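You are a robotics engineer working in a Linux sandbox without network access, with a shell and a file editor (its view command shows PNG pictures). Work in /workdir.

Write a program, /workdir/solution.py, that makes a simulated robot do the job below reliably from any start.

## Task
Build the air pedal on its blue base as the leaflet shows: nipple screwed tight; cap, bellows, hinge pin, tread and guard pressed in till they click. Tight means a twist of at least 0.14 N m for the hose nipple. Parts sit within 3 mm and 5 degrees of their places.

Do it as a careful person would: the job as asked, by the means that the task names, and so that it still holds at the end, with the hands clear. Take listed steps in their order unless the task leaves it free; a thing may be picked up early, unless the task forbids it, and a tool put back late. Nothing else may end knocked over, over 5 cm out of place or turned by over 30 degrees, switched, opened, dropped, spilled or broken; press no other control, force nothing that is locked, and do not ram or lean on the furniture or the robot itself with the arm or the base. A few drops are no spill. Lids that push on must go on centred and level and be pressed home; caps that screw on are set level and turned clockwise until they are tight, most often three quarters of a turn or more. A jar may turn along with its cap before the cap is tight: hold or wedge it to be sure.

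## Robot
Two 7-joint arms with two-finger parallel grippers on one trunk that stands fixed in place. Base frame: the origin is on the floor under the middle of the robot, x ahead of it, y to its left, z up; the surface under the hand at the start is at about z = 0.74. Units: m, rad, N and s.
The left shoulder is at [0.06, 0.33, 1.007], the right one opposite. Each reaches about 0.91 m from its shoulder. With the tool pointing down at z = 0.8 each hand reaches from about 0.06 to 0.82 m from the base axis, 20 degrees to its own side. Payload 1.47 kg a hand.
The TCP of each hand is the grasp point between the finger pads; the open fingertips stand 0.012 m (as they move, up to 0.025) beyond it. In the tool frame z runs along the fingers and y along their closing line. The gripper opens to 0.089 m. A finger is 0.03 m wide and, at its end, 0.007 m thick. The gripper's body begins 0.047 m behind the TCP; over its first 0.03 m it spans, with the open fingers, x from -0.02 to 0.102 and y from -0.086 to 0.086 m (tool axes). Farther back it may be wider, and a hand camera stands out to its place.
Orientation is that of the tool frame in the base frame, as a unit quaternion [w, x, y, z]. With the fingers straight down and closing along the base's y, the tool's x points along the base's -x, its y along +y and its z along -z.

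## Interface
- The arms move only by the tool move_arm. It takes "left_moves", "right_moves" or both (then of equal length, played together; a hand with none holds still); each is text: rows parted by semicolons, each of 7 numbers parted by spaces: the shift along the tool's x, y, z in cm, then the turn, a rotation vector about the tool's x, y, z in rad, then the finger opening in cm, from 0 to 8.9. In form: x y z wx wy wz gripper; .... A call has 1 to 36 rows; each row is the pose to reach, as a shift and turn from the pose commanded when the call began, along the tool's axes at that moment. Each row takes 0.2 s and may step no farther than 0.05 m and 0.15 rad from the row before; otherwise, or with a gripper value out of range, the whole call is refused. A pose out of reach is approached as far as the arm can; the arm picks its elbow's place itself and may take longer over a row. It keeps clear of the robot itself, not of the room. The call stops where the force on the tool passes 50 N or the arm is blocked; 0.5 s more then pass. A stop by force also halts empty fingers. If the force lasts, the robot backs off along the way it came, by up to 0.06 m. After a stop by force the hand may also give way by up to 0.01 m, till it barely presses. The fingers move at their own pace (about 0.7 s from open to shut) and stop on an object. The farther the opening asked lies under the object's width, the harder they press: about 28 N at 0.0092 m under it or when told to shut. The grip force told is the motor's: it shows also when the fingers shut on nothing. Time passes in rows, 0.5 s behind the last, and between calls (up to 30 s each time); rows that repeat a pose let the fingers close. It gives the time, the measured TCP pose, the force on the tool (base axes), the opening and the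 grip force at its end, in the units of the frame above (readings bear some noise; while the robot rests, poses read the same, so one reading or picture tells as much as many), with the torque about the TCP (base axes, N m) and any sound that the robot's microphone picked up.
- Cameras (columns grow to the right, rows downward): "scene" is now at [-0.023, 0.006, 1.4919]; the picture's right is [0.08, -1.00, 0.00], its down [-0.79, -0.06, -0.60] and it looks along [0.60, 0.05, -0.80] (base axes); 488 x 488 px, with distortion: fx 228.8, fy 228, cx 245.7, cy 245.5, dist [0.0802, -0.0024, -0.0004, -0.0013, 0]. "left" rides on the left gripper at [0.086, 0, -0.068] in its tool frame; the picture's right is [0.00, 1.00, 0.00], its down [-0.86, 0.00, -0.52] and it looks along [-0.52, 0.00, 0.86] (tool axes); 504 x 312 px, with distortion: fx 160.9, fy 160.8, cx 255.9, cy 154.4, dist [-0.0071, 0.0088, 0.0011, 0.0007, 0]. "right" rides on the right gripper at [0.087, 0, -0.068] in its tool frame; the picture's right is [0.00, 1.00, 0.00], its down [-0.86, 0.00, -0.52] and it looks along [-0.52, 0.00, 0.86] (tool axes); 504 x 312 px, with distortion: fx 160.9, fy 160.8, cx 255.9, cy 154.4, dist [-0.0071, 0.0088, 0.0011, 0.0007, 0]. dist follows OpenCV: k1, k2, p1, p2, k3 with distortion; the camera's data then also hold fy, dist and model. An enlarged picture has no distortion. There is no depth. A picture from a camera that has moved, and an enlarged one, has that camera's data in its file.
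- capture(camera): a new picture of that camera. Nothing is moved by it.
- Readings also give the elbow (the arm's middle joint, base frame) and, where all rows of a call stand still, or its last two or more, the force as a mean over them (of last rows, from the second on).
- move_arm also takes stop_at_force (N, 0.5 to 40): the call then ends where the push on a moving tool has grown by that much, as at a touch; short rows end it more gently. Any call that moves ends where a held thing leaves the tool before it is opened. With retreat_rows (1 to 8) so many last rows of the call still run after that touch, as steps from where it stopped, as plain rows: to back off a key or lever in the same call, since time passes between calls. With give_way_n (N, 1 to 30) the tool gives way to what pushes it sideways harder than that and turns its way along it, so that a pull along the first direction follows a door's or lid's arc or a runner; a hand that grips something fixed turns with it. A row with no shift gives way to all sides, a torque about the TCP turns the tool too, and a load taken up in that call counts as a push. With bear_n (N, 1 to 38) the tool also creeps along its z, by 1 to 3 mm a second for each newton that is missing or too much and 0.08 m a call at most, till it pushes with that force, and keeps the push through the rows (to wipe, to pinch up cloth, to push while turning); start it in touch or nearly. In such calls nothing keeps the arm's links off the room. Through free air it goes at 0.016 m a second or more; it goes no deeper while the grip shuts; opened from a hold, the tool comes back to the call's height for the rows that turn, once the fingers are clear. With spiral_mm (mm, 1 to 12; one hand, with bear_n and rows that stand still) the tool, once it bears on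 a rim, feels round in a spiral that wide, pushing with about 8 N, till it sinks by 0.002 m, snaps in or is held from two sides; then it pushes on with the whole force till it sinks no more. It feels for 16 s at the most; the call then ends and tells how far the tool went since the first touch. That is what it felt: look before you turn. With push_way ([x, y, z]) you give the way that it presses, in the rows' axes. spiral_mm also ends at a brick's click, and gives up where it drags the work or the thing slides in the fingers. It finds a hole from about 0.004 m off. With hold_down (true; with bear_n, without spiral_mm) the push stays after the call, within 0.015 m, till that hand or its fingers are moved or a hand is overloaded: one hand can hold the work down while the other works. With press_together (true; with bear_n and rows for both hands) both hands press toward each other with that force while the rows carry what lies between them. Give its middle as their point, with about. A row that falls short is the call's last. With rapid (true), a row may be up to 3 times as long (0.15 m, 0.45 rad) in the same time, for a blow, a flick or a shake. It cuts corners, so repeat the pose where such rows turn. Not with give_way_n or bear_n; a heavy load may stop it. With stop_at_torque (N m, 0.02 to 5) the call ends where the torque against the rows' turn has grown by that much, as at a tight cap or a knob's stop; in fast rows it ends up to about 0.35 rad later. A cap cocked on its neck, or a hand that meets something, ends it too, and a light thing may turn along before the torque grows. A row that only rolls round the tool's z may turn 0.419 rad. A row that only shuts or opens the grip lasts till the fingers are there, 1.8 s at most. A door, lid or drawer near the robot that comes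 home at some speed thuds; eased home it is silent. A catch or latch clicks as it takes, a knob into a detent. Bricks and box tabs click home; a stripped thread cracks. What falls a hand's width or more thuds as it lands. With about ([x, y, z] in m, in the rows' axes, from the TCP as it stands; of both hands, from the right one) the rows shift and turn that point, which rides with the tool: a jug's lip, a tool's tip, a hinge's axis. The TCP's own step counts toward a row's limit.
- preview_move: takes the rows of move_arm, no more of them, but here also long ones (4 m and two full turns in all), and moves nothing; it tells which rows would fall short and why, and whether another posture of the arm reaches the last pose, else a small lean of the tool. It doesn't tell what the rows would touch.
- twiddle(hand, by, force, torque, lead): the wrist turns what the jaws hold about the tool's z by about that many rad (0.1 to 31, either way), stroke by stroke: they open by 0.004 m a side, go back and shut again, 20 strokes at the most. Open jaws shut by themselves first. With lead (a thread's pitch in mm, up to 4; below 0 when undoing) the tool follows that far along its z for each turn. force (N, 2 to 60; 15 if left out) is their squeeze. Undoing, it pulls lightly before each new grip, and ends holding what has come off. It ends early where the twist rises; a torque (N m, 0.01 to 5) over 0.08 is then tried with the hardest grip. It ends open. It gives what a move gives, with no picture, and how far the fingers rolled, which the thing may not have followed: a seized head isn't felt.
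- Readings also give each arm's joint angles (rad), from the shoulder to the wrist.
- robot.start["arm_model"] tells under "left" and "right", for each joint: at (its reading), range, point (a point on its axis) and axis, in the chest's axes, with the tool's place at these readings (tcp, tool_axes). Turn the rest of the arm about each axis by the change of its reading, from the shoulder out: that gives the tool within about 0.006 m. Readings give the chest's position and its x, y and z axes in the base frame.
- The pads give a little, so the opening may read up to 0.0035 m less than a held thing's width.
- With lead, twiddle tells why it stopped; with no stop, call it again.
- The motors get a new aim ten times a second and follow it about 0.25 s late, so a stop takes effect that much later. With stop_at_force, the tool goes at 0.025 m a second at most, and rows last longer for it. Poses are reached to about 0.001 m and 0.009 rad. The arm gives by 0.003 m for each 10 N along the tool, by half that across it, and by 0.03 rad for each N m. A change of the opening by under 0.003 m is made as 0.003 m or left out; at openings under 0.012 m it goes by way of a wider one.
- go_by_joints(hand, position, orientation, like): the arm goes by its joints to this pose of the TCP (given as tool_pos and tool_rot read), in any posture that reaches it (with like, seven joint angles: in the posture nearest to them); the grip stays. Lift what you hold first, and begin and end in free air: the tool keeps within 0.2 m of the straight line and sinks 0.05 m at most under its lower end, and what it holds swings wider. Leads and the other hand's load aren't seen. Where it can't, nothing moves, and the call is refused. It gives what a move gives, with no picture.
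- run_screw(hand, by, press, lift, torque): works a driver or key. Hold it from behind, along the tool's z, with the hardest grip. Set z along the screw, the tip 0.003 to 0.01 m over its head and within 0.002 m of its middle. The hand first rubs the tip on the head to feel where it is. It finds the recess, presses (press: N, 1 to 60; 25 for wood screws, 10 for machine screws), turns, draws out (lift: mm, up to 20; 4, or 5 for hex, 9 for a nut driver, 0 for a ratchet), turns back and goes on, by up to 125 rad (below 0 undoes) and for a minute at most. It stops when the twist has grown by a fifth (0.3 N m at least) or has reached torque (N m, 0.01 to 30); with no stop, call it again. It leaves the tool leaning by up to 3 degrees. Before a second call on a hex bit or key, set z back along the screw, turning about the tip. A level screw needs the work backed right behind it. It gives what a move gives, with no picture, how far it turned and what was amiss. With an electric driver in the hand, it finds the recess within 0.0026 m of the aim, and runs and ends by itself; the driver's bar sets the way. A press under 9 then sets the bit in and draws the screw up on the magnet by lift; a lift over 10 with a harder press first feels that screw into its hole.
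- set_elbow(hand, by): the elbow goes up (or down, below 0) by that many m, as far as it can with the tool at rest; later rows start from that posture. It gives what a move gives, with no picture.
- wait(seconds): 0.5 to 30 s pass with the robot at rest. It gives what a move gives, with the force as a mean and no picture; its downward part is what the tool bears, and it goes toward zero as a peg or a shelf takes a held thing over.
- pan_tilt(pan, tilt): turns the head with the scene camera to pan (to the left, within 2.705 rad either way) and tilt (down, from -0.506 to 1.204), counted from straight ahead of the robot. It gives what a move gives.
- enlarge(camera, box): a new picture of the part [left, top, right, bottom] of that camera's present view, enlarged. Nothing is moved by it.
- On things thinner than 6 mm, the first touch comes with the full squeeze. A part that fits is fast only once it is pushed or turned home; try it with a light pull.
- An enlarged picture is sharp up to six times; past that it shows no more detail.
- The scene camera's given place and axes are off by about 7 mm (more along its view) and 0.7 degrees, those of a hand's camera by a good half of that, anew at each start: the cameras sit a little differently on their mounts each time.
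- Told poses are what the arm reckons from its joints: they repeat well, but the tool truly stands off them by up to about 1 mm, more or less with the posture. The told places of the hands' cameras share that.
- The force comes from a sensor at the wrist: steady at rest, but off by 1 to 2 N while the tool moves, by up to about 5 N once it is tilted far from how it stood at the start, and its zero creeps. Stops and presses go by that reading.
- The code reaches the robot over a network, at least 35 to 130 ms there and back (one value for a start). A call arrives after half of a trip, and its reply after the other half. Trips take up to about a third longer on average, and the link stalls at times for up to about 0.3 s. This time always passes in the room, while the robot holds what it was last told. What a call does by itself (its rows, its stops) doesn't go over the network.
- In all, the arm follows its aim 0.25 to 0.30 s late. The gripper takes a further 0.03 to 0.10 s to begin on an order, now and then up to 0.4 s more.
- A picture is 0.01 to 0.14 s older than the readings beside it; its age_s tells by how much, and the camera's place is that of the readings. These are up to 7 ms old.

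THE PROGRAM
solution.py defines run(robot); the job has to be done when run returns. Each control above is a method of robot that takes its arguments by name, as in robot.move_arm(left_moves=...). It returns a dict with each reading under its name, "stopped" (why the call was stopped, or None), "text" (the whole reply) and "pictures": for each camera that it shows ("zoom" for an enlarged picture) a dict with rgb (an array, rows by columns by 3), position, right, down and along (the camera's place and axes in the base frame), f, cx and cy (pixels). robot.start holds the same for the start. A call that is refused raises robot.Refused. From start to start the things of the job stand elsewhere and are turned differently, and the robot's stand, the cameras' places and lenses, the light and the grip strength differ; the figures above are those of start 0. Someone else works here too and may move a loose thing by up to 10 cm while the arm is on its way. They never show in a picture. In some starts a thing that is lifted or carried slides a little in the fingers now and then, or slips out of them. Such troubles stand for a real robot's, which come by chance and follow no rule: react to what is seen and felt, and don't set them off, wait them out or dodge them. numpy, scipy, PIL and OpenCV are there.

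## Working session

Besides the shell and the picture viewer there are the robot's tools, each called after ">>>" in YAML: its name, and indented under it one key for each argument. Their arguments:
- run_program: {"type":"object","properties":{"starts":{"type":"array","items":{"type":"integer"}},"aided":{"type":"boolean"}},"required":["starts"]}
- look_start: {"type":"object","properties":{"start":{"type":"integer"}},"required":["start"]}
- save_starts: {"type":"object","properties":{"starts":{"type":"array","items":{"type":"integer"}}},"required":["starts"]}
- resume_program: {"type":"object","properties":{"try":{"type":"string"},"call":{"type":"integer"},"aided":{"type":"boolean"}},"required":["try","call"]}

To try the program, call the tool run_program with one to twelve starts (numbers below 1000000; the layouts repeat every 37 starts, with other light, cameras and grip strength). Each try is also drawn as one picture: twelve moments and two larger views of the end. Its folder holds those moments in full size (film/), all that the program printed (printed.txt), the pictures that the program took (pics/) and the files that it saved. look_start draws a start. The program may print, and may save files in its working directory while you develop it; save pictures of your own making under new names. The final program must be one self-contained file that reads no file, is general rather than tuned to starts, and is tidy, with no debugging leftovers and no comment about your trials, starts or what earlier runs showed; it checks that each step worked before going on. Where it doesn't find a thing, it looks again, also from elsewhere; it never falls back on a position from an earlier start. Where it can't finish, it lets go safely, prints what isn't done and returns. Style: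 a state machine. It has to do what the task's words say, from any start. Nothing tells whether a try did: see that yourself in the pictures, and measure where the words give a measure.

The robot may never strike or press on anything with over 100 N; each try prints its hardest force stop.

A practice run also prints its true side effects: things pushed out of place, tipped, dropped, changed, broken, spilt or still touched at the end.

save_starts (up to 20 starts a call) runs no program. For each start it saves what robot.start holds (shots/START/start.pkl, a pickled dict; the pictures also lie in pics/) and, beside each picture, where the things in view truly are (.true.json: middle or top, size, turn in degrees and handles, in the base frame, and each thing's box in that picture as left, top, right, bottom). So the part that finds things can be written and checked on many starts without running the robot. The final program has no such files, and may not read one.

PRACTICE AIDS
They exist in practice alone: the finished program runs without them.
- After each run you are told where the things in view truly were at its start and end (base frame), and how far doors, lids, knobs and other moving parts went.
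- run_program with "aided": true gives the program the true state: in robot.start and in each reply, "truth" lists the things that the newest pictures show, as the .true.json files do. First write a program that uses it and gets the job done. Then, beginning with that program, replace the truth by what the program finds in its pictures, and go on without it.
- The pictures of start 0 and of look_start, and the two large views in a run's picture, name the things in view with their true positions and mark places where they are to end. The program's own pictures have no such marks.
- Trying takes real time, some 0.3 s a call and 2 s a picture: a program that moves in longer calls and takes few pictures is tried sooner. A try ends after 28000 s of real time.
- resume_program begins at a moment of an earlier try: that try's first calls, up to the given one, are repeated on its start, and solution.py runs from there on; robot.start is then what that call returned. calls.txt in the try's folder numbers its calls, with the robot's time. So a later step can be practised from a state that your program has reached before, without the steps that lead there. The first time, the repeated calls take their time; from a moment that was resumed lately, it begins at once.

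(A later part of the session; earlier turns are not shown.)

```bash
        if bench.drop_off(arm, [self.seat(step.hang)], self.rise) is None:
            return State.PUT_DOWN
        for _ in range(3):
            mouth = shifted(place, -self.way * (step.clear + 5) * MM)
            if not arm.steer(mouth @ arm.hold, pace=0.008, dwell=2, stop_at_force=6):
                raise Setback('something is in the way of the ' + part.kind)
            place = self.align(place)
            mouth = shifted(place, -self.way * (step.clear + 5) * MM)
            if np.linalg.norm(carry(mouth, part.shape.corners) - part.corners, axis=1).max() < 0.002:
                break

        way = self.way
        backstop = self.brace() if part.kind == 'pin' else None
        across = np.cross(way, bench.base.pose[:3, 0]), bench.base.pose[:3, 0]
        for a, b in PROBES:
            arm.steer(shifted(mouth, (a * across[0] + b * across[1]) * MM) @ arm.hold, dwell=1)
            arm.push(way, (step.clear + 6) * MM, 8 if backstop else 4, 0.003 if backstop else 0.0015)
            self.check_load()
            entered = self.clicked() or self.short_of_seat() < step.hang + ROOM[part.kind]
            if entered:
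                break
            arm.ease()
            arm.line(shifted(arm.aim, -way * (step.clear + 5 - self.short_of_seat()) * MM), pace=0.006)
        if entered and backstop and not self.clicked():
            arm.push(way, 0.02, FIRM_PUSH - 8, 0.002, backstop)
        self.relax(arm, backstop)
        if not entered:
            raise Setback('the %s does not go in' % part.kind)
        self.let_go()
        part.fitted, self.fastenings = True, 0
        return State.CONFIRM

    def confirm_state(self):
        """Sees whether the part sits where it should, and whether the step is done."""
        bench, part, step = self.bench, self.part, self.step
        self.fastened = self.fastened or not step.fasten or step.fasten == 'press' and self.clicked()
        if np.linalg.norm(self.arm.pose[:3, 3] - part.middle) > 0.2:
            side = 1 if self.arm is self.left else -1
            self.bring(self.arm, bench.outlook(self.arm, part.middle, side * rad([65, 110, 20]), 0.2), WIDEST)
        view = self.look(part.corners, margin=0.035)
        fix_base(view, bench)
        place = like(part.kind, self.seat(0 if self.fastened else step.hang), part.pose)
        fit = refine([view], part.kind, place, SEATED, bench.besides(part), 0.003)
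        off = np.linalg.norm(carry(fit.pose, part.shape.middle) - carry(place, part.shape.middle))
        sits = fit.score > 0.3 and off < 0.003 and apart(like(part.kind, fit.pose, place), place)[1] < rad(6)
        if not (sits or step.fasten == 'press' and self.fastened) or not self.fastened and self.fastenings >= 2:
            part.fitted, self.fastened = False, False
            raise Setback('the %s does not sit in its place' % part.kind)
        part.pose = place
        if not self.fastened:
            return State.FASTEN
        print('fitted: the', part.kind)
        self.done += 1
        self.begin_step()
        return State.SURVEY

    def fasten_state(self):
        self.fastenings += 1
        self.fastened = self.screw() if self.step.fasten == 'screw' else self.press()
        return State.CONFIRM

    def recover_state(self):
        """Takes stock of what the hands hold, and gets them clear."""
        for arm in self.arms:
            arm.play([arm.aim])
            if arm.load and not arm.holding():
                self.bench.things.remove(arm.load)
                arm.load = self.part = self.stopover = None
            if not arm.load and arm.holding():
                arm.grip(spread_for(arm.opening))
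            self.bench.stand_off(arm)
        return State.SURVEY if self.survey else State.ORIENT

    def finish_state(self):
        print('The air pedal is built.')
        return State.END

    def give_up_state(self):
        """Lays down what is held, takes the hands away and says what is left to do."""
        for arm in self.arms:
            with contextlib.suppress(Setback):
                if arm.load:
                    self.stopover = None
                    self.put_down_state()
            with contextlib.suppress(Setback):
                if arm.holding():
                    arm.push(-UP, 0.3, 3, 0.005)
                    arm.load = None
                    arm.grip(spread_for(arm.opening))
                self.bench.park(arm)
        print('Not done:', ', '.join(step.kind for step in STEPS[self.done:]) or 'parking the hands')
        return State.END


def run(robot):
    Job(robot).run()
E
python3 - <<'E'
def edit(path,pairs):
    s=open(path).read()
    for a,b in pairs:
        assert s.count(a)==1,(path,s.count(a),a)
        s=s.replace(a,b)
    open(path,'w').write(s)
edit('/workdir/src/a_geom.py',[("import collections\n","import collections\nimport contextlib\nimport enum\n")])
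edit('/workdir/src/d_plan.py',[("PARTS = {step.kind for step in STEPS}\n","SEAT_OF = {step.kind: step.seat for step in STEPS}\n"),
("""    Step('pin', frame((HINGE[0] * MM, -38 * MM, HINGE[1] * MM), rot_z(-np.pi / 2) @ on_side(0)[:3, :3]), Y, 78.4, 1.3, 'push'),""",
"""    Step('pin', frame((HINGE[0] * MM, -38 * MM, HINGE[1] * MM), rot_z(-np.pi / 2)) @ on_side(0), Y, 78.4, 1.3, 'press'),"""),
("    def drop_off(",'''    def allows(self, arm, thing, tool, plan):
        """Whether a plan still works with the tool at a slightly different pose."""
        return np.isfinite(self.access(arm, thing, tool[None], np.array([plan.width]), LIFT * UP, plan.skew, 0.0)[0])

    def drop_off(''')])
edit('/workdir/src/g_survey.py',[("kind in PARTS]","kind in SEAT_OF]"),("IN_HAND = (0.002, 0.0005, 0.002, 0.015, 0.1, 0.015)\n","IN_HAND = (0.002, 0.0005, 0.002, 0.015, 0.1, 0.015)\nSEATED = (0.002, 0.002, 0.002, 0.05, 0.05, 0.05)\nHINGED = (0.0005, 0.0012, 0.0007, 0.005, 0.01, 0.01)\n")])
edit('/workdir/src/h_job.py',[("TIP_OPENING = {'cap': 0.0, 'pin': 0.0}\n","""TIP_OPENING = {'cap': 0.0, 'pin': 0.0}
# A part has gone in if it stops within so many mm of where it should hang.
ROOM = {'nipple': 2.5, 'cap': 4, 'bellows': 3.5, 'spring': 5, 'treadle': 5, 'pin': 4, 'tread': 3, 'guard': 5}
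# Where to try, one after another, across the way (mm).
PROBES = ((0, 0), (0, 1.6), (0, -1.6), (1.6, 0), (-1.6, 0))
""")])
E
cat > dev/z_debug.py <<'E'


# ---- development only ----
import pickle as _pickle, time as _time, os as _os
np.set_printoptions(precision=4, suppress=True, linewidth=200)
_log = open('log.txt', 'w'); _n = [0]; _T0 = _time.time(); _truth = []; _calls = [0]
def L(*a):
    _log.write(' '.join(str(x) for x in a) + '\n'); _log.flush()
def _mm(v): return '[' + ' '.join('%.1f' % x for x in np.asarray(v) * 1000) + ']'
def _f(v, n=1): return '[' + ' '.join('%.*f' % (n, x) for x in v) + ']'
def _desc(T): return 'tilt %d yaw %d cam%s' % (np.degrees(angle(T[:3, 2], -UP)), np.degrees(heading(-T[:3, 0])), '^' if T[2, 0] > 0.01 else 'v')
def _diff(kind, a, b):
    m = SHAPES[kind].middle
    if kind in SEAT_OF: a = like(kind, a, b)
    return _mm(carry(a, m) - carry(b, m)) + _f(np.degrees(rotvec(a[:3, :3] @ b[:3, :3].T)))
def _extra(text): return ' | '.join(l for l in text.split('\n') if l and not l.startswith(('t:', 'left_', 'right_', 'chest', 'head', 'left joints', 'right joints')))[:200]
_order = Arm.order
def order(self, control, **k):
    _calls[0] += 1
    try: _order(self, control, **k)
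    except Setback as e: L('      refused', e); raise
    rows = k.get(self.side + '_moves')
    L('      %s %s %s p%s F%s M%s o%.1f %s %s' % (self.text[:10].split('\n')[0], self.side[0], 'J' if 'like' in k else 'r%d' % (rows.count(';') + 1), _mm(self.pose[:3, 3]), _f(self.force), _f(self.torque, 2), self.opening * 1000, 'STOP' if self.stopped else '', _extra(self.text)))
Arm.order = order
_push = Arm.push
def push(self, way, depth, limit, *a, **k):
    p = self.pose[:3, 3]; f = _push(self, way, depth, limit, *a, **k); d = self.pose[:3, 3] - p
    L('   push depth %.1f limit %d -> went %.1f side %s force %.1f clicks %d' % (depth * 1000, limit, d @ way * 1000, _mm(d - way * (d @ way)), f, self.clicks)); return f
Arm.push = push
_views = []
_look = Camera.look
def look(self, *a, **k):
    v = _look(self, *a, **k); v.n = len(_views); v.cam = self.name; v.drawn = []; _views.append(v)
    if len(_views) > 6: _flush(_views[-7]); _views[-7] = None
    return v
Camera.look = look
_os.makedirs('v', exist_ok=True)
def _flush(v):
    if v is None: return
    _pickle.dump(dict(jpg=cv2.imencode('.png', v.rgb)[1], told=v.told, pose=v.pose, f=v.f, centre=v.centre, hand=v.hand, cam=v.cam, drawn=v.drawn), open('v/%03d.pkl' % v.n, 'wb'))
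def _draw(v, tag, kind, pose, others=()):
    if pose is not None: v.drawn.append((tag, kind, pose.copy(), [(t.kind, t.pose.copy()) for t in others]))
_scores = []
_refine = refine
def refine(views, kind, pose, *a, **k):
    f = _refine(views, kind, pose, *a, **k); _scores.append(f.score)
    import sys as _s
    who = _s._getframe(1).f_code.co_name
    if who in ('take_state', 'confirm_state', 'align'):
        L('   refine v%d %s %s %.2f %s' % (views[-1].n, who, kind, f.score, _diff(kind, f.pose, pose))); _draw(views[-1], who, kind, f.pose, a[1])
    return f
_seek = seek
def seek(view, kind, pose, reach, others):
    f = _seek(view, kind, pose, reach, others)
    L('   seek v%d %s %s %.2f %s' % (view.n, view.cam, kind, f.score, '' if f.pose is None else 'at ' + _mm(carry(f.pose, SHAPES[kind].middle)) + ' moved ' + _diff(kind, f.pose, pose))); _draw(view, 'seek', kind, f.pose, others); return f
_fix_base = fix_base
def fix_base(view, bench, *a):
    p = bench.base.pose; del _scores[:]
    try: _fix_base(view, bench, *a)
    finally:
        L('   base v%d %s %s at %s %.1f moved %s' % (view.n, view.cam, _f(_scores, 2), _mm(bench.base.pose[:3, 3]), np.degrees(heading(bench.base.pose[:3, 0])), _diff('base', bench.base.pose, p))); _draw(view, 'base', 'base', bench.base.pose, bench.besides(bench.base))
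fix_base = fix_base
_fix_load = fix_load
def fix_load(view, arm, bench):
    p = arm.pose @ inv(arm.hold); del _scores[:]; t = arm.load
    try: _fix_load(view, arm, bench)
    finally:
        L('   load v%d %s %.2f/%.2f in tool %s' % (view.n, t.kind, _scores[0], max(_scores), _diff(t.kind, inv(arm.pose) @ t.pose, inv(arm.pose) @ p))); _draw(view, 'load', t.kind, t.pose, bench.besides(t))
_calibrate = calibrate
def calibrate(views, base, *a):
    m, f = _calibrate(views, base, *a); L('   calibrate %s %.2f mount %s%s base %s' % (views[0].cam, f.score, _mm(m[:3]), _f(np.degrees(m[3:]), 2), _mm(f.pose[:3, 3])))
    for v in views: _draw(v, 'cal', 'base', f.pose)
    return m, f
_choose = Job.choose
def choose(self):
    t, p = _choose(self); L('   plan %s %s cost %.2f w %.0f skew %.0f %s %s' % (t.kind, p.arm.side, p.cost, p.width * 1000, np.degrees(p.skew), _desc(p.tool), '' if p.stopover is None else 'stopover ' + _mm(p.stopover[:3, 3]))); return t, p
Job.choose = choose
_short = Job.short_of_seat
def short(self):
    s = _short(self); L('   short %.1f off %s' % (s, _diff(self.part.kind, self.part.pose, self.seat(s)))); return s
Job.short_of_seat = short
_twist = Arm.twist
def twist(self, c):
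    t = _twist(self, c); L('     twist %.3f' % t); return t
Arm.twist = twist
def _wrap(name):
    f = getattr(Job, name)
    def g(self):
        L('%s step %d %s  [calls %d views %d real %.0fs] %s' % (name[:-6].upper(), self.done, STEPS[self.done].kind if self.done < len(STEPS) else '', _calls[0], len(_views), _time.time() - _T0, self.arm.side[0] + ' ' + _desc(self.arm.pose)))
        _pickle.dump(dict(things=[(t.kind, t.pose, t.fitted) for t in self.bench.things]), open('v/state%03d_%s.pkl' % (len(_views), name), 'wb'))
        try: return f(self)
        except Setback as e: L('!! SETBACK', e); raise
    setattr(Job, name, g)
for _name in [n for n in dir(Job) if n.endswith('_state')]: _wrap(_name)
def run(robot):
    _pickle.dump({k: v for k, v in robot.start.items() if k != 'pictures'}, open('start.pkl', 'wb'))
    try: Job(robot).run()
    finally:
        for v in _views: _flush(v)
E
cat > dev/ov.py <<'E'
# ov.py run[_start] cols scale views... -> /tmp/m.png
import sys
args=sys.argv[1:]
exec(open('/workdir/dev/ld.py').read())
def rundir(a):
    r,_,s=a.partition('_'); return sorted(glob.glob('/workdir/runs/%03d_start%s'%(int(r),s or '*')))[0]
def getview(d,n):
    q=pickle.load(open('%s/v/%03d.pkl'%(d,n),'rb')); T=q['told']
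    v=View(dict(rgb=cv2.imdecode(q['jpg'],1),right=T[:3,0],down=T[:3,1],along=T[:3,2],position=T[:3,3],f=q['f'],cx=q['centre'][0],cy=q['centre'][1]))
    v.pose=q['pose']; v.eye=v.pose[:3,3]; v.hand=q['hand']; v.drawn=q['drawn']; v.n=n; v.cam=q['cam']; return v
def drawn(v,sc):
    im=cv2.resize(v.rgb[...,::-1],None,fx=sc,fy=sc,interpolation=cv2.INTER_CUBIC)
    for (tag,kind,pose,others),col in zip(v.drawn,[(255,0,255),(0,255,255),(255,255,0),(0,0,255)]*5):
        o=Outline(v,SHAPES[kind],pose,covers_in(v,[Thing(*t) for t in others]),6/sc)
        for p in (o.pixels+0.5)*sc-0.5: cv2.circle(im,(int(round(p[0]*4)),int(round(p[1]*4))),3,col,-1,cv2.LINE_AA,2)
    if v.hand: im=im[::-1,::-1].copy()
    cv2.putText(im,'v%d %s '%(v.n,v.cam)+' '.join(d[1] for d in v.drawn),(3,12),0,0.45,(0,0,255),1); return im
if __name__=='__main__' and args:
    ims=[]; d=rundir(args[0])
    for a in args[3:]:
        if ':' in a: r,a=a.split(':'); d=rundir(r)
        lo,_,hi=a.partition('-')
        ims+=[drawn(getview(d,n),float(args[2])) for n in range(int(lo),int(hi or lo)+1)]
    tile(ims,int(args[1]))
E
sed -i 's/^def truth(s):/def truth(s):/' tr.py; bash dev/mk.sh dev/z_debug.py; python3 -c "
import os;os.chdir('/tmp');exec(open('/workdir/solution.py').read())"; python3 -m pyflakes solution.py 2>/dev/null | head
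```

```text
(no output)
```

>>> run_program:
  starts: [0]

```text
start 0: the program crashed; ended at 559 s after 406 calls; force stops 0; side effects: fp treadle is still touched; picture: runs/033_start0/film.png
truly, at the start (base frame, m): return spring middle [0.729, 0.003, 0.755], turned -79.0 degrees; return spring middle [0.673, -0.165, 0.755], turned -70.0 degrees; pedal treadle middle [0.663, 0.154, 0.753], turned 91.0 degrees; hose nipple middle [0.471, -0.1, 0.752], turned -156.0 degrees; dust cap middle [0.429, -0.05, 0.747], turned -69.0 degrees; air bellows middle [0.416, 0.058, 0.755], turned -24.0 degrees; hinge pin middle [0.51, -0.241, 0.757], turned -40.0 degrees; ribbed tread middle [0.389, 0.177, 0.746], turned 147.0 degrees; toe guard middle [0.661, 0.289, 0.765], turned -36.0 degrees; tread rest middle [0.54, 0.235, 0.748], turned -90.0 degrees; pedal base middle [0.594, 0.0, 0.763], turned -90.0 degrees; pedal parts board middle [0.54, -0.23, 0.75], turned -51.0 degrees; shaft cap middle [0.532, 0.464, 0.756], turned -90.0 degrees
truly, at the end (base frame, m): return spring middle [0.608, 0.014, 0.766], turned -12.0 degrees; return spring middle [0.608, -0.012, 0.766], turned -93.0 degrees; pedal treadle middle [0.33, 0.464, 0.958], turned 180.0 degrees; hose nipple middle [0.673, 0.0, 0.772], turned 161.0 degrees; dust cap middle [0.673, 0.0, 0.785], turned -134.0 degrees; air bellows middle [0.565, 0.002, 0.766], turned -4.0 degrees; hinge pin middle [0.51, -0.241, 0.757], turned -40.0 degrees; ribbed tread middle [0.389, 0.177, 0.746], turned 147.0 degrees; toe guard middle [0.661, 0.289, 0.765], turned -36.0 degrees; belt pulley middle [0.403, 0.505, 0.749], turned -90.0 degrees; carbon brush middle [0.47, 0.541, 0.756],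 turned -95.0 degrees; cooling fan middle [0.405, 0.6, 0.746], turned -90.0 degrees; bearing board middle [0.5, 0.545, 0.75], turned -90.0 degrees; shaft cap middle [0.532, 0.464, 0.756], turned -90.0 degrees; carbon brush middle [0.47, 0.614, 0.756], turned -85.0 degrees; shaft collar middle [0.532, 0.518, 0.756], turned -90.0 degrees
fitted: the nipple
fitted: the cap
fitted: the bellows
CONFIRM: the base is not where it was
fitted: the spring
fitted: the spring
CONFIRM: the treadle does not sit in its place
SEAT: something is in the way of the treadle
Traceback (most recent call last):
  File "solution.py", line 2013, in run
    try: Job(robot).run()
         ~~~~~~~~~~~~~~^^
  File "solution.py", line 1517, in run
    state = getattr(self, state.name.lower() + '_state')()
  File "solution.py", line 2007, in g
    try: return f(self)
                ~^^^^^^
  File "solution.py", line 1702, in survey_state
    self.survey.update([self.arm.load])
    ~~~~~~~~~~~~~~~~~~^^^^^^^^^^^^^^^^^
  File "solution.py", line 1469, in update
    self.follow_base()
    ~~~~~~~~~~~~~~~~^^
  File "solution.py", line 1461, in follow_base
    fix_base(self.camera.look(bench.base.corners, 0.03), bench)
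    ~~~~~~~~^^^^^^^^^^^^^^^^^^^^^^^^^^^^^^^^^^^^^^^^^^^^^^^^^^^
  File "solution.py", line 1977, in fix_base
    L('   base v%d %s %s at %s %.1f moved %s' % (view.n, view.cam, _f(_scores, 2), _mm(bench.base.pose[:3, 3]), np.degrees(heading(bench.base.pose[:3, 0])), _diff('base', bench.base.pose, p))); _draw(view, 'base', 'base', bench.base.pose, bench.besides(bench.base))
                                                                                                                                                             ~~~~~^^^^^^^^^^^^^^^^^^^^^^^^^^^^
  File "solution.py", line 1931, in _diff
    return _mm(carry(a, m) - carry(b, m)) + _f(np.degrees(rotvec(a[:3, :3] @ b[:3, :3].T)))
                                                          ~~~~~~^^^^^^^^^^^^^^^^^^^^^^^^^
  File "solution.py", line 26, in rotvec
    return Rotation.from_matrix(R).as_rotvec()
           ~~~~~~~~~~~~~~~~~~~~^^^
  File "scipy/spatial/transform/_rotation.pyx", line 1143, in scipy.spatial.transform._rotation.Rotation.from_matrix
ValueError: Non-positive determinant (left-handed or null coordinate frame) in rotation matrix 0: [[ 4.2234e+13  1.3202e+16 -8.3450e+12]
 [ 2.0034e+15  6.2621e+17 -3.9584e+14]
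 [-2.4298e+12 -7.5949e+14  4.8010e+11]].
```

```bash
cd /workdir; wc -l src/*; grep -v '^     ' runs/033_start0/log.txt | cut -c1-190
```

```text
  328 src/a_geom.py
  107 src/b_shapes.py
  186 src/c_arm.py
  447 src/d_plan.py
   31 src/e_camera.py
  186 src/f_sight.py
  192 src/g_survey.py
  439 src/h_job.py
 1916 total
ORIENT step 0 nipple  [calls 0 views 0 real 0s] l tilt 0 yaw 0 camv
   seek v1 scene base 0.73 at [612.6 9.8 766.0] moved [-0.4 -0.4 1.2][0.0 -0.8 -0.1]
   calibrate left 0.77 mount [2.3 0.9 -0.8][0.24 -0.29 -0.23] base [593.8 -0.2 741.5]
   calibrate right 0.69 mount [-7.0 -1.2 -2.6][0.07 0.20 0.20] base [592.5 0.8 741.5]
   calibrate scene 0.81 mount [2.2 18.8 -2.0][0.17 0.42 -0.25] base [592.5 0.8 741.5]
   seek v10 scene base 0.84 at [592.6 0.8 765.4] moved [0.2 -0.0 0.7][0.0 -0.5 -0.1]
SURVEY step 0 nipple  [calls 18 views 11 real 60s] r tilt 0 yaw -89 camv
   base v11 scene [0.80] at [593.0 0.8 740.8] 0.1 moved [0.1 -0.0 -0.1][0.0 0.0 -0.0]
   seek v13 scene board 0.89 at [539.1 -230.3 750.9] moved [1.1 1.1 0.3][0.0 -0.4 1.1]
   seek v14 scene rest 0.85 at [538.4 236.6 748.3] moved [0.2 0.7 0.2][0.1 -0.2 0.3]
   seek v15 scene guard 1.02 at [660.6 291.3 765.4] moved [1.1 0.3 0.4][-0.1 -0.5 -0.1]
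   seek v16 scene treadle 0.94 at [665.0 156.2 752.9] moved [1.5 -0.2 -0.2][-0.0 0.2 -0.3]
   seek v17 scene tread 1.12 at [386.4 178.0 746.0] moved [0.8 0.3 -0.3][-0.1 0.1 -0.1]
   seek v18 scene bellows 1.24 at [414.1 58.5 754.6] moved [0.2 0.1 0.1][-0.0 -0.0 0.0]
   seek v19 scene pin 0.73 at [506.2 -242.6 756.7] moved [-1.3 0.9 1.5][-1.8 -1.8 -2.3]
   seek v20 scene nipple 0.91 at [468.9 -99.6 752.2] moved [0.1 0.4 0.0][0.0 -0.0 -6.9]
   seek v21 scene cap 1.17 at [426.4 -49.9 747.4] moved [0.4 -0.4 -0.0][-0.0 -0.0 -10.2]
   seek v22 scene spring 1.21 at [673.8 -165.5 754.8] moved [0.3 0.1 -0.0][-0.0 0.0 -0.0]
   seek v23 scene spring 1.19 at [730.7 3.2 754.7] moved [0.9 0.2 -0.0][-0.0 0.0 -0.0]
TAKE step 0 nipple  [calls 18 views 24 real 101s] r tilt 0 yaw -89 camv
   plan nipple left cost 0.78 w 24 skew 0 tilt 34 yaw 23 camv 
   seek v24 left nipple 0.94 at [469.9 -100.0 752.9] moved [1.0 -0.4 0.7][0.0 -0.0 1.0]
   refine v25 take_state nipple 0.79 [-0.1 0.2 -0.0][0.0 -0.0 -1.3]
   refine v25 take_state nipple 0.80 [-0.4 -0.0 0.1][0.0 -0.1 -1.3]
SEAT step 0 nipple  [calls 26 views 26 real 121s] l tilt 34 yaw 22 camv
   load v26 nipple 0.47/0.48 in tool [-1.5 0.2 1.1][0.0 -1.6 0.0]
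   base v26 left [0.63] at [593.5 2.1 739.9] -0.5 moved [0.7 1.3 -0.8][0.0 0.6 -0.5]
   load v27 nipple 0.54/0.59 in tool [-0.5 0.6 1.2][-0.1 6.6 -0.2]
   base v27 left [0.41 0.59 0.45 0.28] at [596.4 -0.8 740.0] 0.0 moved [2.9 -2.9 0.1][-0.0 -0.0 0.5]
   load v28 nipple 0.68/0.68 in tool [-0.2 0.0 0.3][0.0 1.2 0.0]
   base v28 left [0.72] at [595.4 -0.6 740.0] 0.1 moved [-0.9 0.2 0.0][0.1 0.0 0.0]
   push depth 15.0 limit 4 -> went 11.3 side [-2.1 -0.7 0.0] force 4.6 clicks 0
   short 2.2 off [-1.9 -0.2 -0.0][-0.4 -0.2 -0.0]
CONFIRM step 0 nipple  [calls 44 views 29 real 158s] l tilt 50 yaw 157 cam^
   base v29 left [0.84] at [593.0 -0.5 740.5] 0.2 moved [-2.4 0.1 0.5][0.0 -0.1 0.2]
   refine v29 confirm_state nipple 0.61 [-0.6 0.1 -0.1][1.0 -0.2 0.0]
FASTEN step 0 nipple  [calls 44 views 30 real 159s] l tilt 50 yaw 157 cam^
   base v30 left [0.81] at [594.6 -0.3 740.9] 0.1 moved [1.7 0.3 0.4][-0.3 0.2 -0.2]
CONFIRM step 0 nipple  [calls 78 views 31 real 347s] l tilt 0 yaw -81 camv
   base v31 left [0.78] at [594.5 -0.9 741.0] 0.0 moved [-0.1 -0.6 0.1][0.0 0.0 -0.0]
   refine v31 confirm_state nipple 0.80 [0.3 0.3 0.8][0.6 -0.2 -0.0]
SURVEY step 1 cap  [calls 78 views 32 real 349s] l tilt 0 yaw -81 camv
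   base v32 scene [0.82] at [593.2 0.8 740.7] 0.0 moved [-1.6 1.6 -0.2][0.2 -0.7 0.0]
TAKE step 1 cap  [calls 80 views 34 real 358s] l tilt 0 yaw 90 camv
   plan cap left cost 1.18 w 15 skew 0 tilt 44 yaw 109 cam^ 
   seek v34 left cap 1.19 at [427.5 -49.8 747.4] moved [1.1 0.1 0.0][0.0 0.0 1.9]
   refine v35 take_state cap 0.94 [-0.3 -0.2 0.0][-0.0 -0.0 -0.1]
   refine v35 take_state cap 0.85 [-0.2 -0.2 -0.1][-0.0 -0.0 -0.2]
SEAT step 1 cap  [calls 88 views 36 real 381s] l tilt 44 yaw 110 cam^
   load v36 cap 0.64/0.64 in tool [0.2 0.1 -1.6][0.0 -3.0 -0.0]
   base v36 left [0.86] at [593.2 0.5 741.0] -0.4 moved [0.2 -0.2 0.2][-0.2 0.6 -0.4]
   load v37 cap 0.62/0.62 in tool [0.4 0.3 -0.1][0.2 0.5 -0.2]
   base v37 left [0.85] at [593.2 0.3 741.1] -0.3 moved [0.0 -0.1 0.1][-0.1 0.1 0.1]
   push depth 20.0 limit 4 -> went 18.3 side [0.5 -0.6 0.0] force 6.4 clicks 0
   short 1.4 off [0.0 -0.8 -0.0][0.0 -0.3 0.0]
CONFIRM step 1 cap  [calls 110 views 38 real 422s] l tilt 43 yaw 44 camv
   base v38 left [0.93] at [593.2 0.2 741.1] -0.3 moved [0.0 -0.1 -0.1][-0.0 0.0 -0.0]
   refine v38 confirm_state cap 0.87 [0.3 -0.0 0.4][0.1 0.1 -0.0]
FASTEN step 1 cap  [calls 110 views 39 real 423s] l tilt 43 yaw 44 camv
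   base v39 left [0.84] at [593.2 -0.3 740.3] -0.1 moved [-0.0 -0.8 -0.7][0.6 -0.1 0.3]
   push depth 30.0 limit 36 -> went 4.7 side [0.3 -0.6 0.0] force 9.0 clicks 1
CONFIRM step 1 cap  [calls 121 views 40 real 442s] l tilt 14 yaw 160 cam^
   base v40 left [0.84] at [593.3 -0.4 740.3] -0.1 moved [0.1 -0.0 0.0][0.0 0.0 0.0]
   refine v40 confirm_state cap 0.92 [-0.1 0.1 0.1][0.0 -0.1 -0.0]
SURVEY step 2 bellows  [calls 121 views 41 real 444s] l tilt 14 yaw 160 cam^
   base v41 scene [0.80] at [593.4 0.8 740.8] 0.0 moved [-0.1 1.3 0.4][-0.3 -0.6 0.1]
TAKE step 2 bellows  [calls 122 views 43 real 451s] l tilt 0 yaw 89 camv
   plan bellows left cost 0.03 w 44 skew 0 tilt 0 yaw 157 camv 
   seek v43 left bellows 1.19 at [415.3 57.1 756.2] moved [1.1 -1.3 1.6][0.0 -0.0 0.0]
   refine v44 take_state bellows 0.88 [0.1 -0.3 0.5][0.1 -0.0 0.0]
   refine v44 take_state bellows 0.86 [0.2 -0.3 0.6][0.1 -0.0 0.0]
SEAT step 2 bellows  [calls 130 views 45 real 472s] l tilt 0 yaw 157 camv
   load v45 bellows 0.45/0.53 in tool [0.1 0.5 2.1][-0.2 -24.3 -0.0]
   base v45 left [0.52 0.41 0.34 0.33] at [593.9 -0.8 740.6] 0.1 moved [0.8 -1.6 -0.2][0.1 0.6 0.1]
   load v46 bellows 0.54/0.65 in tool [-0.4 0.7 -1.7][-0.2 23.6 -0.2]
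   base v46 left [0.77] at [593.2 -1.1 740.9] 0.1 moved [-0.8 -0.4 0.3][0.1 -0.1 -0.0]
   load v47 bellows 0.67/0.67 in tool [-0.2 0.1 0.1][0.1 0.7 -0.0]
   base v47 left [0.74] at [593.7 -1.0 741.5] -0.1 moved [0.4 0.1 0.6][0.1 -0.1 -0.2]
   push depth 15.0 limit 4 -> went 13.4 side [0.6 -0.2 0.0] force 4.1 clicks 1
   short 1.1 off [-0.2 -0.3 -0.0][0.0 0.3 0.0]
CONFIRM step 2 bellows  [calls 149 views 48 real 515s] l tilt 0 yaw -179 camv
   base v48 left [0.80] at [593.9 -0.8 741.5] -0.1 moved [0.3 0.1 0.0][0.1 0.1 -0.0]
   refine v48 confirm_state bellows 0.94 [0.2 -0.4 1.2][0.1 -0.6 -0.0]
FASTEN step 2 bellows  [calls 149 views 49 real 516s] l tilt 0 yaw -179 camv
   base v49 left [0.82] at [594.1 -0.9 741.0] -0.1 moved [0.2 -0.0 -0.5][-0.1 0.2 0.1]
   push depth 30.0 limit 36 -> went 5.4 side [0.4 -0.2 0.0] force 19.7 clicks 2
CONFIRM step 2 bellows  [calls 163 views 50 real 537s] l tilt 0 yaw -139 camv
   base v50 left [0.81] at [594.1 -1.0 741.0] -0.1 moved [0.1 -0.1 -0.0][0.0 0.0 -0.0]
   refine v50 confirm_state bellows 0.93 [0.1 0.1 1.4][0.1 -0.1 -0.0]
SURVEY step 3 spring  [calls 163 views 51 real 538s] l tilt 0 yaw -139 camv
   base v51 scene [0.80] at [593.3 0.9 740.8] 0.0 moved [-1.2 1.9 -0.1][-0.3 -0.7 0.1]
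TAKE step 3 spring  [calls 165 views 53 real 547s] l tilt 0 yaw 89 camv
   plan spring left cost 0.41 w 17 skew 0 tilt 13 yaw 157 cam^ 
   seek v53 left spring 1.14 at [728.2 1.8 755.4] moved [-2.5 -1.5 0.7][0.1 -0.2 0.0]
   refine v54 take_state spring 0.84 [-0.1 -0.4 1.0][0.1 -0.1 0.0]
   refine v54 take_state spring 0.80 [0.0 -0.4 1.1][0.0 -0.0 0.0]
SEAT step 3 spring  [calls 173 views 55 real 566s] l tilt 14 yaw 157 cam^
   load v55 spring 0.71/0.71 in tool [-0.8 0.8 0.3][-0.0 0.4 -0.0]
   base v55 left [0.47 0.47 0.30 0.20] at [595.1 0.8 741.2] 1.5 moved [2.1 -0.1 0.4][0.1 0.7 1.4]
   load v56 spring 0.71/0.71 in tool [-0.1 0.1 -0.3][0.2 -0.6 0.0]
   base v56 left [0.42 0.42 0.15 0.22] at [595.4 0.6 741.3] 1.4 moved [0.3 -0.2 0.1][-0.0 0.1 -0.0]
   push depth 22.0 limit 4 -> went 7.8 side [-0.6 -1.3 0.0] force 4.8 clicks 2
   short 13.6 off [-0.2 -1.4 0.0][-0.2 -0.0 0.0]
   short 12.8 off [-0.2 -1.3 0.0][-0.1 -0.0 0.0]
   push depth 22.0 limit 4 -> went 6.7 side [-0.4 -1.2 0.0] force 4.2 clicks 2
   short 14.2 off [0.6 -0.8 0.0][-0.2 -0.0 0.0]
   short 13.8 off [0.2 -0.9 0.0][-0.1 -0.0 0.0]
   push depth 22.0 limit 4 -> went 20.8 side [1.4 -1.4 0.0] force 5.2 clicks 2
   short 0.0 off [-0.3 -1.9 0.0][-0.1 -0.1 0.0]
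CONFIRM step 3 spring  [calls 218 views 57 real 644s] l tilt 14 yaw -135 cam^
   base v57 left [0.33 0.34 0.23 0.28] at [595.4 0.6 740.0] 1.4 moved [-0.1 0.1 -1.3][-0.1 -0.3 0.0]
!! SETBACK the base is not where it was
RECOVER step 3 spring  [calls 218 views 58 real 645s] l tilt 14 yaw -135 cam^
SURVEY step 3 spring  [calls 220 views 58 real 647s] l tilt 14 yaw -135 cam^
   base v58 scene [0.80] at [593.4 0.8 740.8] 0.0 moved [-2.2 0.2 0.8][0.0 -0.6 -1.4]
CONFIRM step 3 spring  [calls 222 views 60 real 656s] l tilt 0 yaw 90 camv
   base v60 left [0.79] at [593.8 -0.1 741.0] -0.0 moved [0.5 -0.9 0.2][-0.0 0.4 -0.0]
   refine v60 confirm_state spring 0.88 [0.6 -0.1 1.5][-0.2 -0.1 -0.0]
SURVEY step 4 spring  [calls 224 views 61 real 662s] l tilt 0 yaw 109 camv
   base v61 scene [0.81] at [593.3 0.8 740.8] 0.0 moved [-0.6 0.9 -0.1][0.0 -0.4 0.0]
TAKE step 4 spring  [calls 225 views 63 real 668s] l tilt 0 yaw 90 camv
   plan spring left cost 0.80 w 17 skew 0 tilt 28 yaw 134 cam^ 
   seek v63 left spring 1.09 at [671.9 -165.8 755.1] moved [-1.9 -0.2 0.4][-0.1 -0.1 0.0]
   refine v64 take_state spring 0.75 [-0.5 -0.2 0.3][0.1 -0.1 0.0]
   refine v64 take_state spring 0.72 [-0.3 -0.1 0.6][-0.1 -0.1 0.0]
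SEAT step 4 spring  [calls 234 views 65 real 691s] l tilt 28 yaw 134 cam^
   load v65 spring 0.65/0.65 in tool [0.1 1.0 -0.1][0.1 -0.4 0.1]
   base v65 left [0.86] at [593.4 0.1 740.6] 0.1 moved [0.2 -0.7 -0.2][0.0 0.3 0.0]
   load v66 spring 0.67/0.67 in tool [0.3 0.2 -0.2][-0.3 0.2 -0.2]
   base v66 left [0.88] at [593.2 0.1 740.8] 0.1 moved [-0.1 0.0 0.2][0.1 -0.0 0.0]
   push depth 22.0 limit 4 -> went 19.7 side [0.6 0.0 0.0] force 4.1 clicks 2
   short 0.4 off [0.8 -0.1 -0.0][-0.2 -0.1 -0.0]
CONFIRM step 4 spring  [calls 257 views 67 real 728s] l tilt 28 yaw 112 cam^
   base v67 left [0.92] at [593.4 0.3 740.9] 0.0 moved [0.2 0.1 0.0][0.1 0.1 -0.0]
   refine v67 confirm_state spring 0.85 [0.3 0.1 1.7][0.7 1.8 0.0]
SURVEY step 5 treadle  [calls 257 views 68 real 729s] l tilt 28 yaw 112 cam^
   base v68 scene [0.80] at [593.3 0.9 740.8] 0.1 moved [-0.3 0.7 -0.2][-0.2 -0.4 0.0]
TAKE step 5 treadle  [calls 258 views 70 real 734s] l tilt 0 yaw 90 camv
   plan treadle left cost 0.17 w 58 skew 0 tilt 0 yaw -179 camv 
   seek v70 left treadle 1.06 at [662.1 153.3 753.7] moved [-3.0 -2.9 0.8][0.1 -0.2 -0.0]
   refine v71 take_state treadle 0.80 [0.1 -0.4 0.2][0.1 -0.0 -0.1]
   refine v71 take_state treadle 0.74 [0.0 -0.3 0.2][0.0 0.0 -0.1]
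SEAT step 5 treadle  [calls 266 views 72 real 754s] l tilt 0 yaw -179 camv
   load v72 treadle 0.74/0.74 in tool [0.4 0.6 0.2][-0.1 -0.2 0.2]
   base v72 left [0.62] at [594.6 0.1 740.3] -0.2 moved [1.6 -0.7 -0.7][-0.1 0.6 -0.3]
   load v73 treadle 0.76/0.76 in tool [0.2 0.4 -0.3][-0.0 0.3 -0.1]
   base v73 left [0.71] at [594.7 0.6 740.7] -0.1 moved [0.1 0.4 0.2][-0.0 0.1 0.1]
   load v74 treadle 0.78/0.78 in tool [0.2 0.1 -0.3][0.1 0.0 -0.0]
   base v74 left [0.70] at [594.6 0.5 740.7] -0.1 moved [-0.1 -0.1 -0.4][0.0 0.0 0.0]
   load v75 treadle 0.76/0.76 in tool [-0.1 -0.1 0.2][0.0 -0.1 -0.0]
   base v75 left [0.74] at [594.6 0.4 740.6] -0.0 moved [-0.0 -0.1 -1.0][-0.0 -0.0 0.0]
   push depth 34.0 limit 4 -> went 29.1 side [-1.7 1.1 0.0] force 4.5 clicks 2
   short 3.0 off [-1.2 0.9 -0.3][0.0 0.3 0.1]
CONFIRM step 5 treadle  [calls 300 views 76 real 822s] l tilt 0 yaw 0 camv
   base v76 left [0.79] at [594.4 0.3 740.8] -0.0 moved [-0.2 -0.1 -1.5][-0.0 -0.1 -0.0]
   refine v76 confirm_state treadle 0.27 [-0.3 -0.8 0.8][-0.4 0.1 -0.5]
!! SETBACK the treadle does not sit in its place
RECOVER step 5 treadle  [calls 300 views 77 real 824s] l tilt 0 yaw 0 camv
SURVEY step 5 treadle  [calls 302 views 77 real 826s] l tilt 0 yaw 0 camv
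   base v77 scene [0.79] at [593.3 0.8 740.8] 0.3 moved [-1.2 0.5 -3.1][0.1 -0.4 0.1]
   seek v79 scene treadle 1.08 at [571.2 1.1 772.5] moved [-1.1 -0.1 2.2][-0.4 0.3 0.1]
TAKE step 5 treadle  [calls 303 views 80 real 835s] l tilt 0 yaw 89 camv
   plan treadle left cost 0.09 w 58 skew 0 tilt 0 yaw -179 camv 
   seek v80 left treadle 1.00 at [573.1 -1.0 774.6] moved [1.8 -2.1 2.1][0.2 1.0 -0.1]
   refine v81 take_state treadle 0.60 [0.7 -0.1 -0.1][-0.7 0.3 0.4]
   refine v81 take_state treadle 0.59 [-0.1 0.1 -0.5][0.1 -0.1 0.0]
SEAT step 5 treadle  [calls 311 views 82 real 862s] l tilt 1 yaw -179 camv
   load v82 treadle 0.68/0.68 in tool [-2.2 1.1 1.5][-0.3 -0.2 -0.2]
   base v82 left [0.68] at [593.6 0.1 739.6] 0.6 moved [0.5 -0.7 -6.0][-0.0 0.4 -0.3]
   load v83 treadle 0.83/0.83 in tool [0.3 0.2 -0.5][0.1 1.1 0.2]
   base v83 left [0.65] at [593.6 0.2 738.7] 6.4 moved [-0.1 -0.0 -7.0][-0.0 0.1 0.2]
!! SETBACK something is in the way of the treadle
RECOVER step 5 treadle  [calls 315 views 84 real 877s] l tilt 0 yaw -179 camv
SURVEY step 5 treadle  [calls 318 views 84 real 885s] l tilt 0 yaw -179 camv
```

```bash
cd /workdir; ls -ld --time-style=full-iso runs/032_*/data.pkl | awk '{print $7,$9}'; python3 dev/ov.py 33 2 1.5 26 27 45 55 57 76
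```

```text
03:28:00.504770607 runs/032_start3701/data.pkl
03:27:44.912770607 runs/032_start3702/data.pkl
03:27:54.532770607 runs/032_start3707/data.pkl
03:28:00.485349526 runs/032_start3709/data.pkl
03:26:57.908770607 runs/032_start3710/data.pkl
03:27:07.328770607 runs/032_start3712/data.pkl
03:27:39.572770607 runs/032_start3717/data.pkl
03:26:56.736770607 runs/032_start3721/data.pkl
03:28:05.408770607 runs/032_start3723/data.pkl
03:27:23.632770607 runs/032_start3728/data.pkl
03:27:48.820770607 runs/032_start3733/data.pkl
03:27:45.448770607 runs/032_start3736/data.pkl
```

View /tmp/m.png

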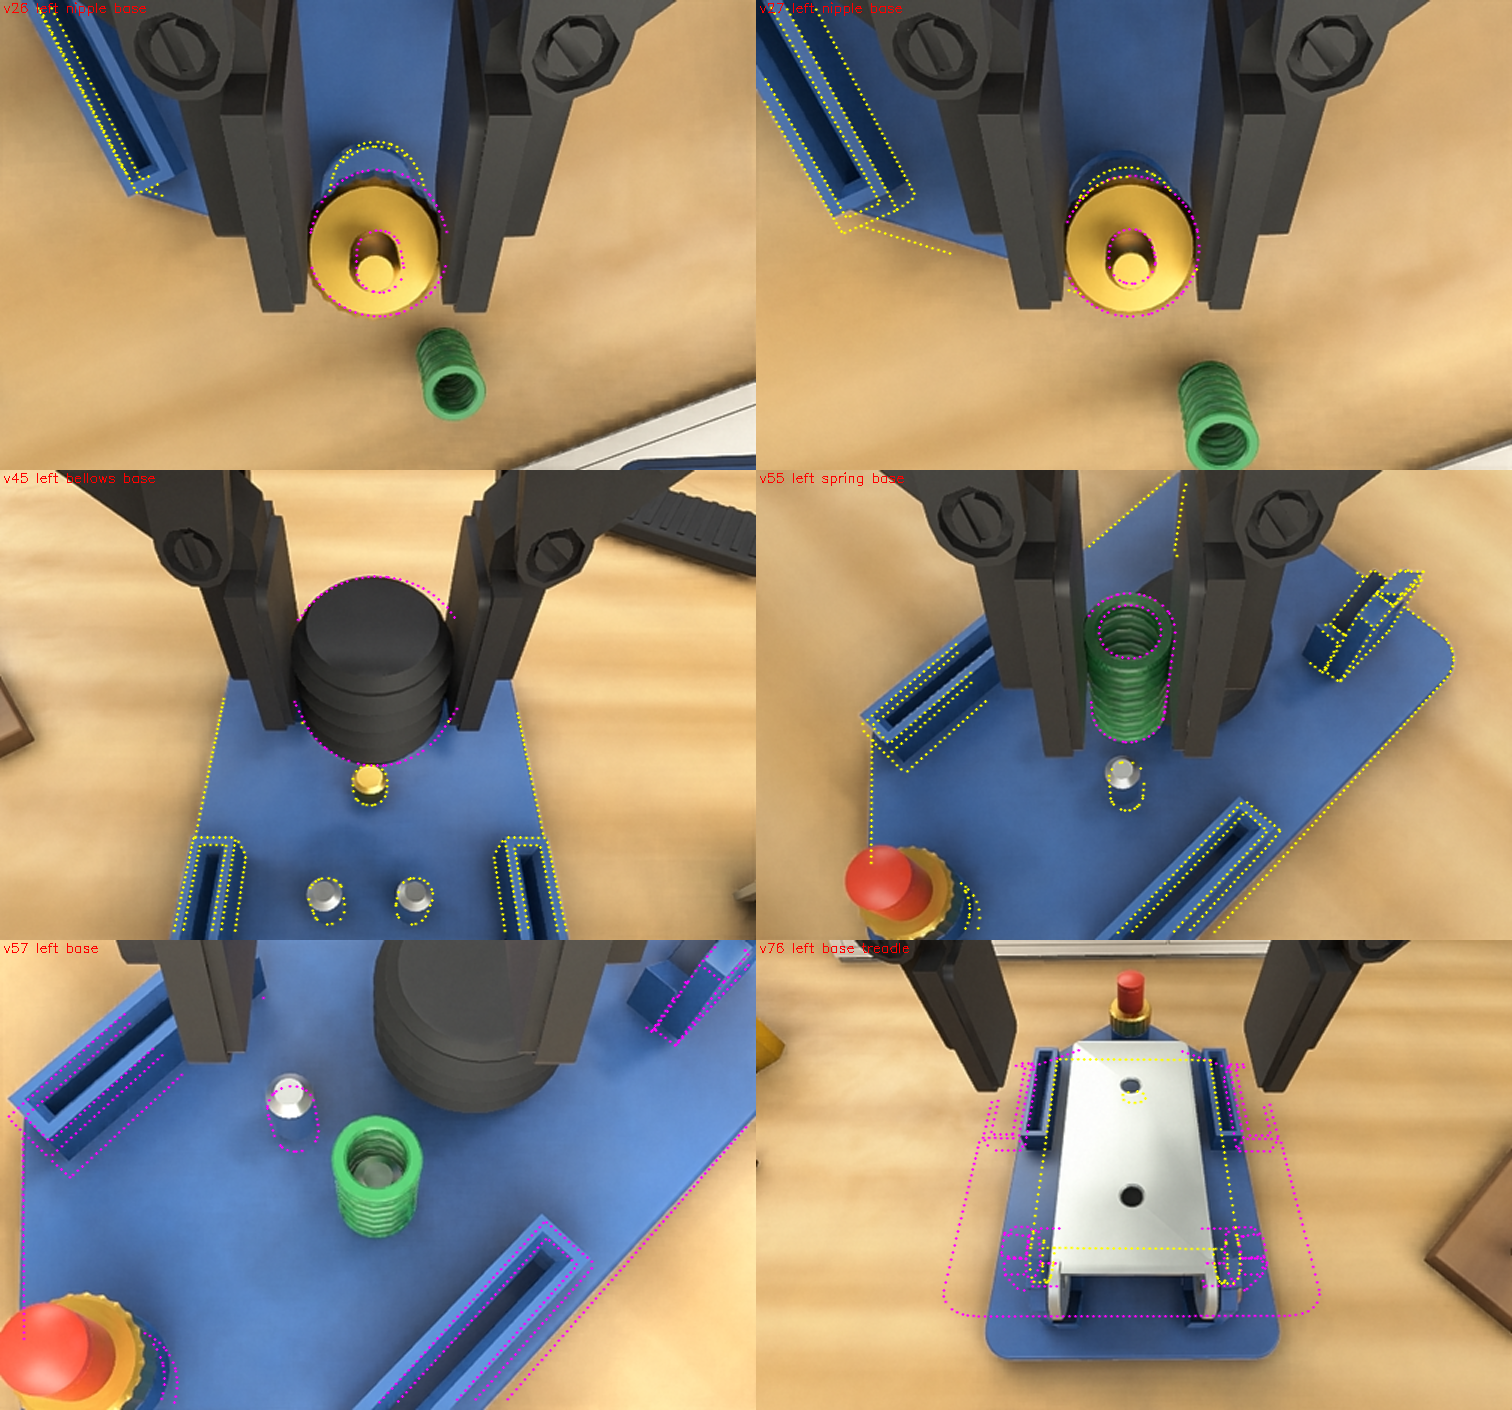

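```bash
cd /workdir; awk '/^SEAT step 0/,/^SURVEY step 1/' runs/033_start0/log.txt | cut -c1-150 | grep '^     ' | sed 's/^ *//' | head -75
```

```text
t: 77.8 l J p[533.8 -89.3 847.0] F[0.2 0.8 0.0] M[-0.03 0.06 -0.07] o24.1  
t: 79.6 l J p[653.9 8.3 831.9] F[-0.6 2.1 0.7] M[-0.06 0.10 -0.28] o24.1  
t: 80.6 l r2 p[654.0 8.4 831.9] F[0.0 1.8 0.6] M[-0.04 0.14 -0.27] o24.1  
t: 83.7 l r7 p[654.7 9.5 798.0] F[0.0 1.8 1.0] M[-0.01 0.19 -0.28] o24.1  
t: 86.5 l r3 p[659.0 7.0 801.7] F[0.2 1.9 0.8] M[-0.07 0.18 -0.27] o24.1  
t: 87.7 l r2 p[658.1 8.0 801.3] F[-0.1 2.2 0.5] M[-0.12 0.10 -0.28] o24.1  
t: 88.5 l r1 p[658.2 8.1 799.9] F[0.3 1.9 0.8] M[-0.07 0.18 -0.26] o24.1  
t: 89.3 l r1 p[658.2 8.1 798.7] F[0.0 1.8 0.6] M[-0.07 0.14 -0.23] o24.1  
t: 90.1 l r1 p[658.4 8.0 797.6] F[0.1 2.0 0.7] M[-0.08 0.15 -0.26] o24.1  
t: 90.9 l r1 p[658.4 7.9 795.2] F[0.1 2.0 0.9] M[-0.08 0.17 -0.26] o24.1  
t: 91.7 l r1 p[658.2 7.9 794.5] F[-0.3 1.9 1.0] M[-0.08 0.14 -0.25] o24.1  
t: 92.5 l r1 p[658.1 7.5 794.1] F[-1.1 1.6 3.9] M[-0.07 0.16 -0.23] o24.1  
t: 93.3 l r1 p[656.2 7.4 790.1] F[-2.4 1.7 3.2] M[-0.02 0.19 -0.26] o24.1  
t: 94.2 l r1 p[656.1 7.3 790.1] F[-4.2 2.8 3.7] M[-0.05 0.20 -0.25] o24.1  
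t: 95.0 l r1 p[656.0 7.3 790.0] F[-3.4 3.1 5.1] M[-0.06 0.15 -0.28] o24.1  
t: 95.8 l r1 p[656.0 7.3 790.0] F[0.3 1.6 2.0] M[-0.07 0.12 -0.28] o24.1  
t: 96.8 l r1 p[655.9 7.3 789.8] F[0.1 1.7 1.1] M[-0.07 0.14 -0.23] o41.4  
t: 98.8 l r7 p[609.8 26.2 832.0] F[0.1 2.0 1.2] M[-0.08 0.17 -0.27] o41.4  
t: 101.7 l r1 p[609.8 26.2 831.8] F[0.1 1.9 1.4] M[-0.07 0.17 -0.26] o35.5  
t: 103.2 l J p[636.5 -0.5 854.9] F[-0.1 1.4 1.1] M[-0.07 0.10 -0.15] o35.5  
t: 105.0 l J p[660.4 -16.4 868.4] F[0.1 0.8 1.0] M[-0.06 0.07 -0.06] o35.5  
t: 107.0 l J p[672.2 -0.0 842.2] F[0.0 -0.2 -0.1] M[0.03 0.01 0.01] o35.5  
t: 108.0 l r2 p[672.0 0.1 841.9] F[0.1 0.1 -0.1] M[-0.01 0.01 0.01] o35.5  
t: 111.1 l r12 p[673.7 -0.2 791.5] F[0.0 -0.3 0.0] M[0.04 0.01 0.00] o35.5  
t: 112.9 l r4 p[673.5 -0.2 791.5] F[-0.1 -0.3 -0.1] M[0.00 0.02 0.01] o23.7  
t: 117.7 l r21 p[673.0 0.5 791.1] F[-2.6 1.0 0.8] M[-0.02 -0.01 0.02] o23.7  
t: 123.7 l r22 p[673.7 -0.3 791.2] F[-0.2 0.2 0.0] M[0.03 0.00 0.00] o23.7  
t: 128.5 l r21 p[672.7 0.5 790.8] F[-3.7 1.0 0.6] M[0.02 -0.02 0.03] o23.7  
t: 134.3 l r22 p[673.9 -0.9 792.3] F[-0.5 0.0 2.1] M[0.05 0.03 0.00] o24.1  
t: 139.1 l r21 p[672.8 0.3 791.6] F[-2.8 1.6 3.5] M[0.01 0.03 0.03] o24.1  
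t: 145.4 l r22 p[673.9 -0.6 791.6] F[-0.8 -0.5 1.2] M[0.01 0.07 0.03] o23.7  
t: 150.2 l r21 p[672.7 0.6 791.2] F[-3.0 0.8 3.0] M[0.01 0.04 0.02] o23.7  
t: 156.4 l r22 p[674.1 -0.5 791.6] F[-0.2 0.4 1.0] M[-0.04 0.02 0.00] o23.7  
t: 161.2 l r21 p[672.9 0.6 790.9] F[-4.2 1.3 2.4] M[0.05 -0.04 0.02] o23.7  
t: 167.4 l r22 p[673.8 -0.4 791.7] F[-0.1 -0.2 0.3] M[0.02 0.03 0.02] o24.1  
t: 172.3 l r21 p[673.0 0.5 791.3] F[-4.2 0.6 2.5] M[0.19 -0.03 0.03] o24.1  
t: 178.7 l r22 p[673.8 -0.4 791.5] F[-0.2 -0.1 0.2] M[0.02 0.01 0.01] o24.1  
t: 183.5 l r21 p[673.2 0.4 791.2] F[-3.3 1.2 1.7] M[0.04 0.05 0.03] o24.1  
t: 189.7 l r22 p[673.6 0.2 790.7] F[0.4 0.7 -0.1] M[0.00 0.03 0.02] o23.7  
t: 194.5 l r21 p[673.2 0.3 790.3] F[-3.0 1.6 0.5] M[-0.02 -0.02 0.02] o23.7  
t: 200.4 l r22 p[673.9 -0.7 791.4] F[0.3 0.0 0.1] M[0.02 0.05 0.03] o24.1  
t: 205.2 l r21 p[673.0 0.4 791.0] F[-4.0 2.0 1.9] M[-0.02 0.00 0.03] o24.1  
t: 211.4 l r22 p[673.8 -0.2 791.0] F[0.1 1.0 -0.2] M[-0.02 0.04 0.03] o24.1  
t: 214.4 l r21 p[673.1 -0.3 790.8] F[-0.3 0.6 0.0] M[-0.03 -0.05 -0.17] o24.1 STOP stopped in row 12 (left hand): the torque grew by the amount 
t: 218.4 l r13 p[673.5 -0.4 791.2] F[-0.4 -0.1 0.1] M[0.05 0.00 0.02] o24.1  
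twist 0.020
t: 219.4 l r2 p[673.5 -0.4 791.2] F[-0.5 0.1 -0.1] M[-0.02 -0.04 0.20] o24.1  
twist 0.200
t: 220.4 l r2 p[673.5 -0.4 791.2] F[-0.6 -0.1 -0.2] M[-0.02 -0.03 0.23] o24.1  
twist 0.230
t: 221.4 l r2 p[673.5 -0.4 791.2] F[-0.2 -0.1 0.0] M[0.00 0.03 0.24] o24.1  
twist 0.240
t: 222.4 l r2 p[673.5 -0.6 791.2] F[0.0 -0.3 -0.2] M[0.02 0.02 0.25] o24.1  
twist 0.250
twist 0.250
t: 223.8 l r3 p[673.5 -0.6 791.2] F[0.0 0.1 -0.2] M[-0.02 0.00 0.01] o35.5  
twist 0.010
t: 224.6 l r1 p[673.5 -0.6 791.2] F[0.0 -0.1 0.1] M[0.01 0.00 0.01] o35.5  
t: 226.4 l r6 p[673.8 -0.1 841.9] F[-0.1 -0.1 -0.2] M[0.02 -0.02 0.00] o35.5  
```

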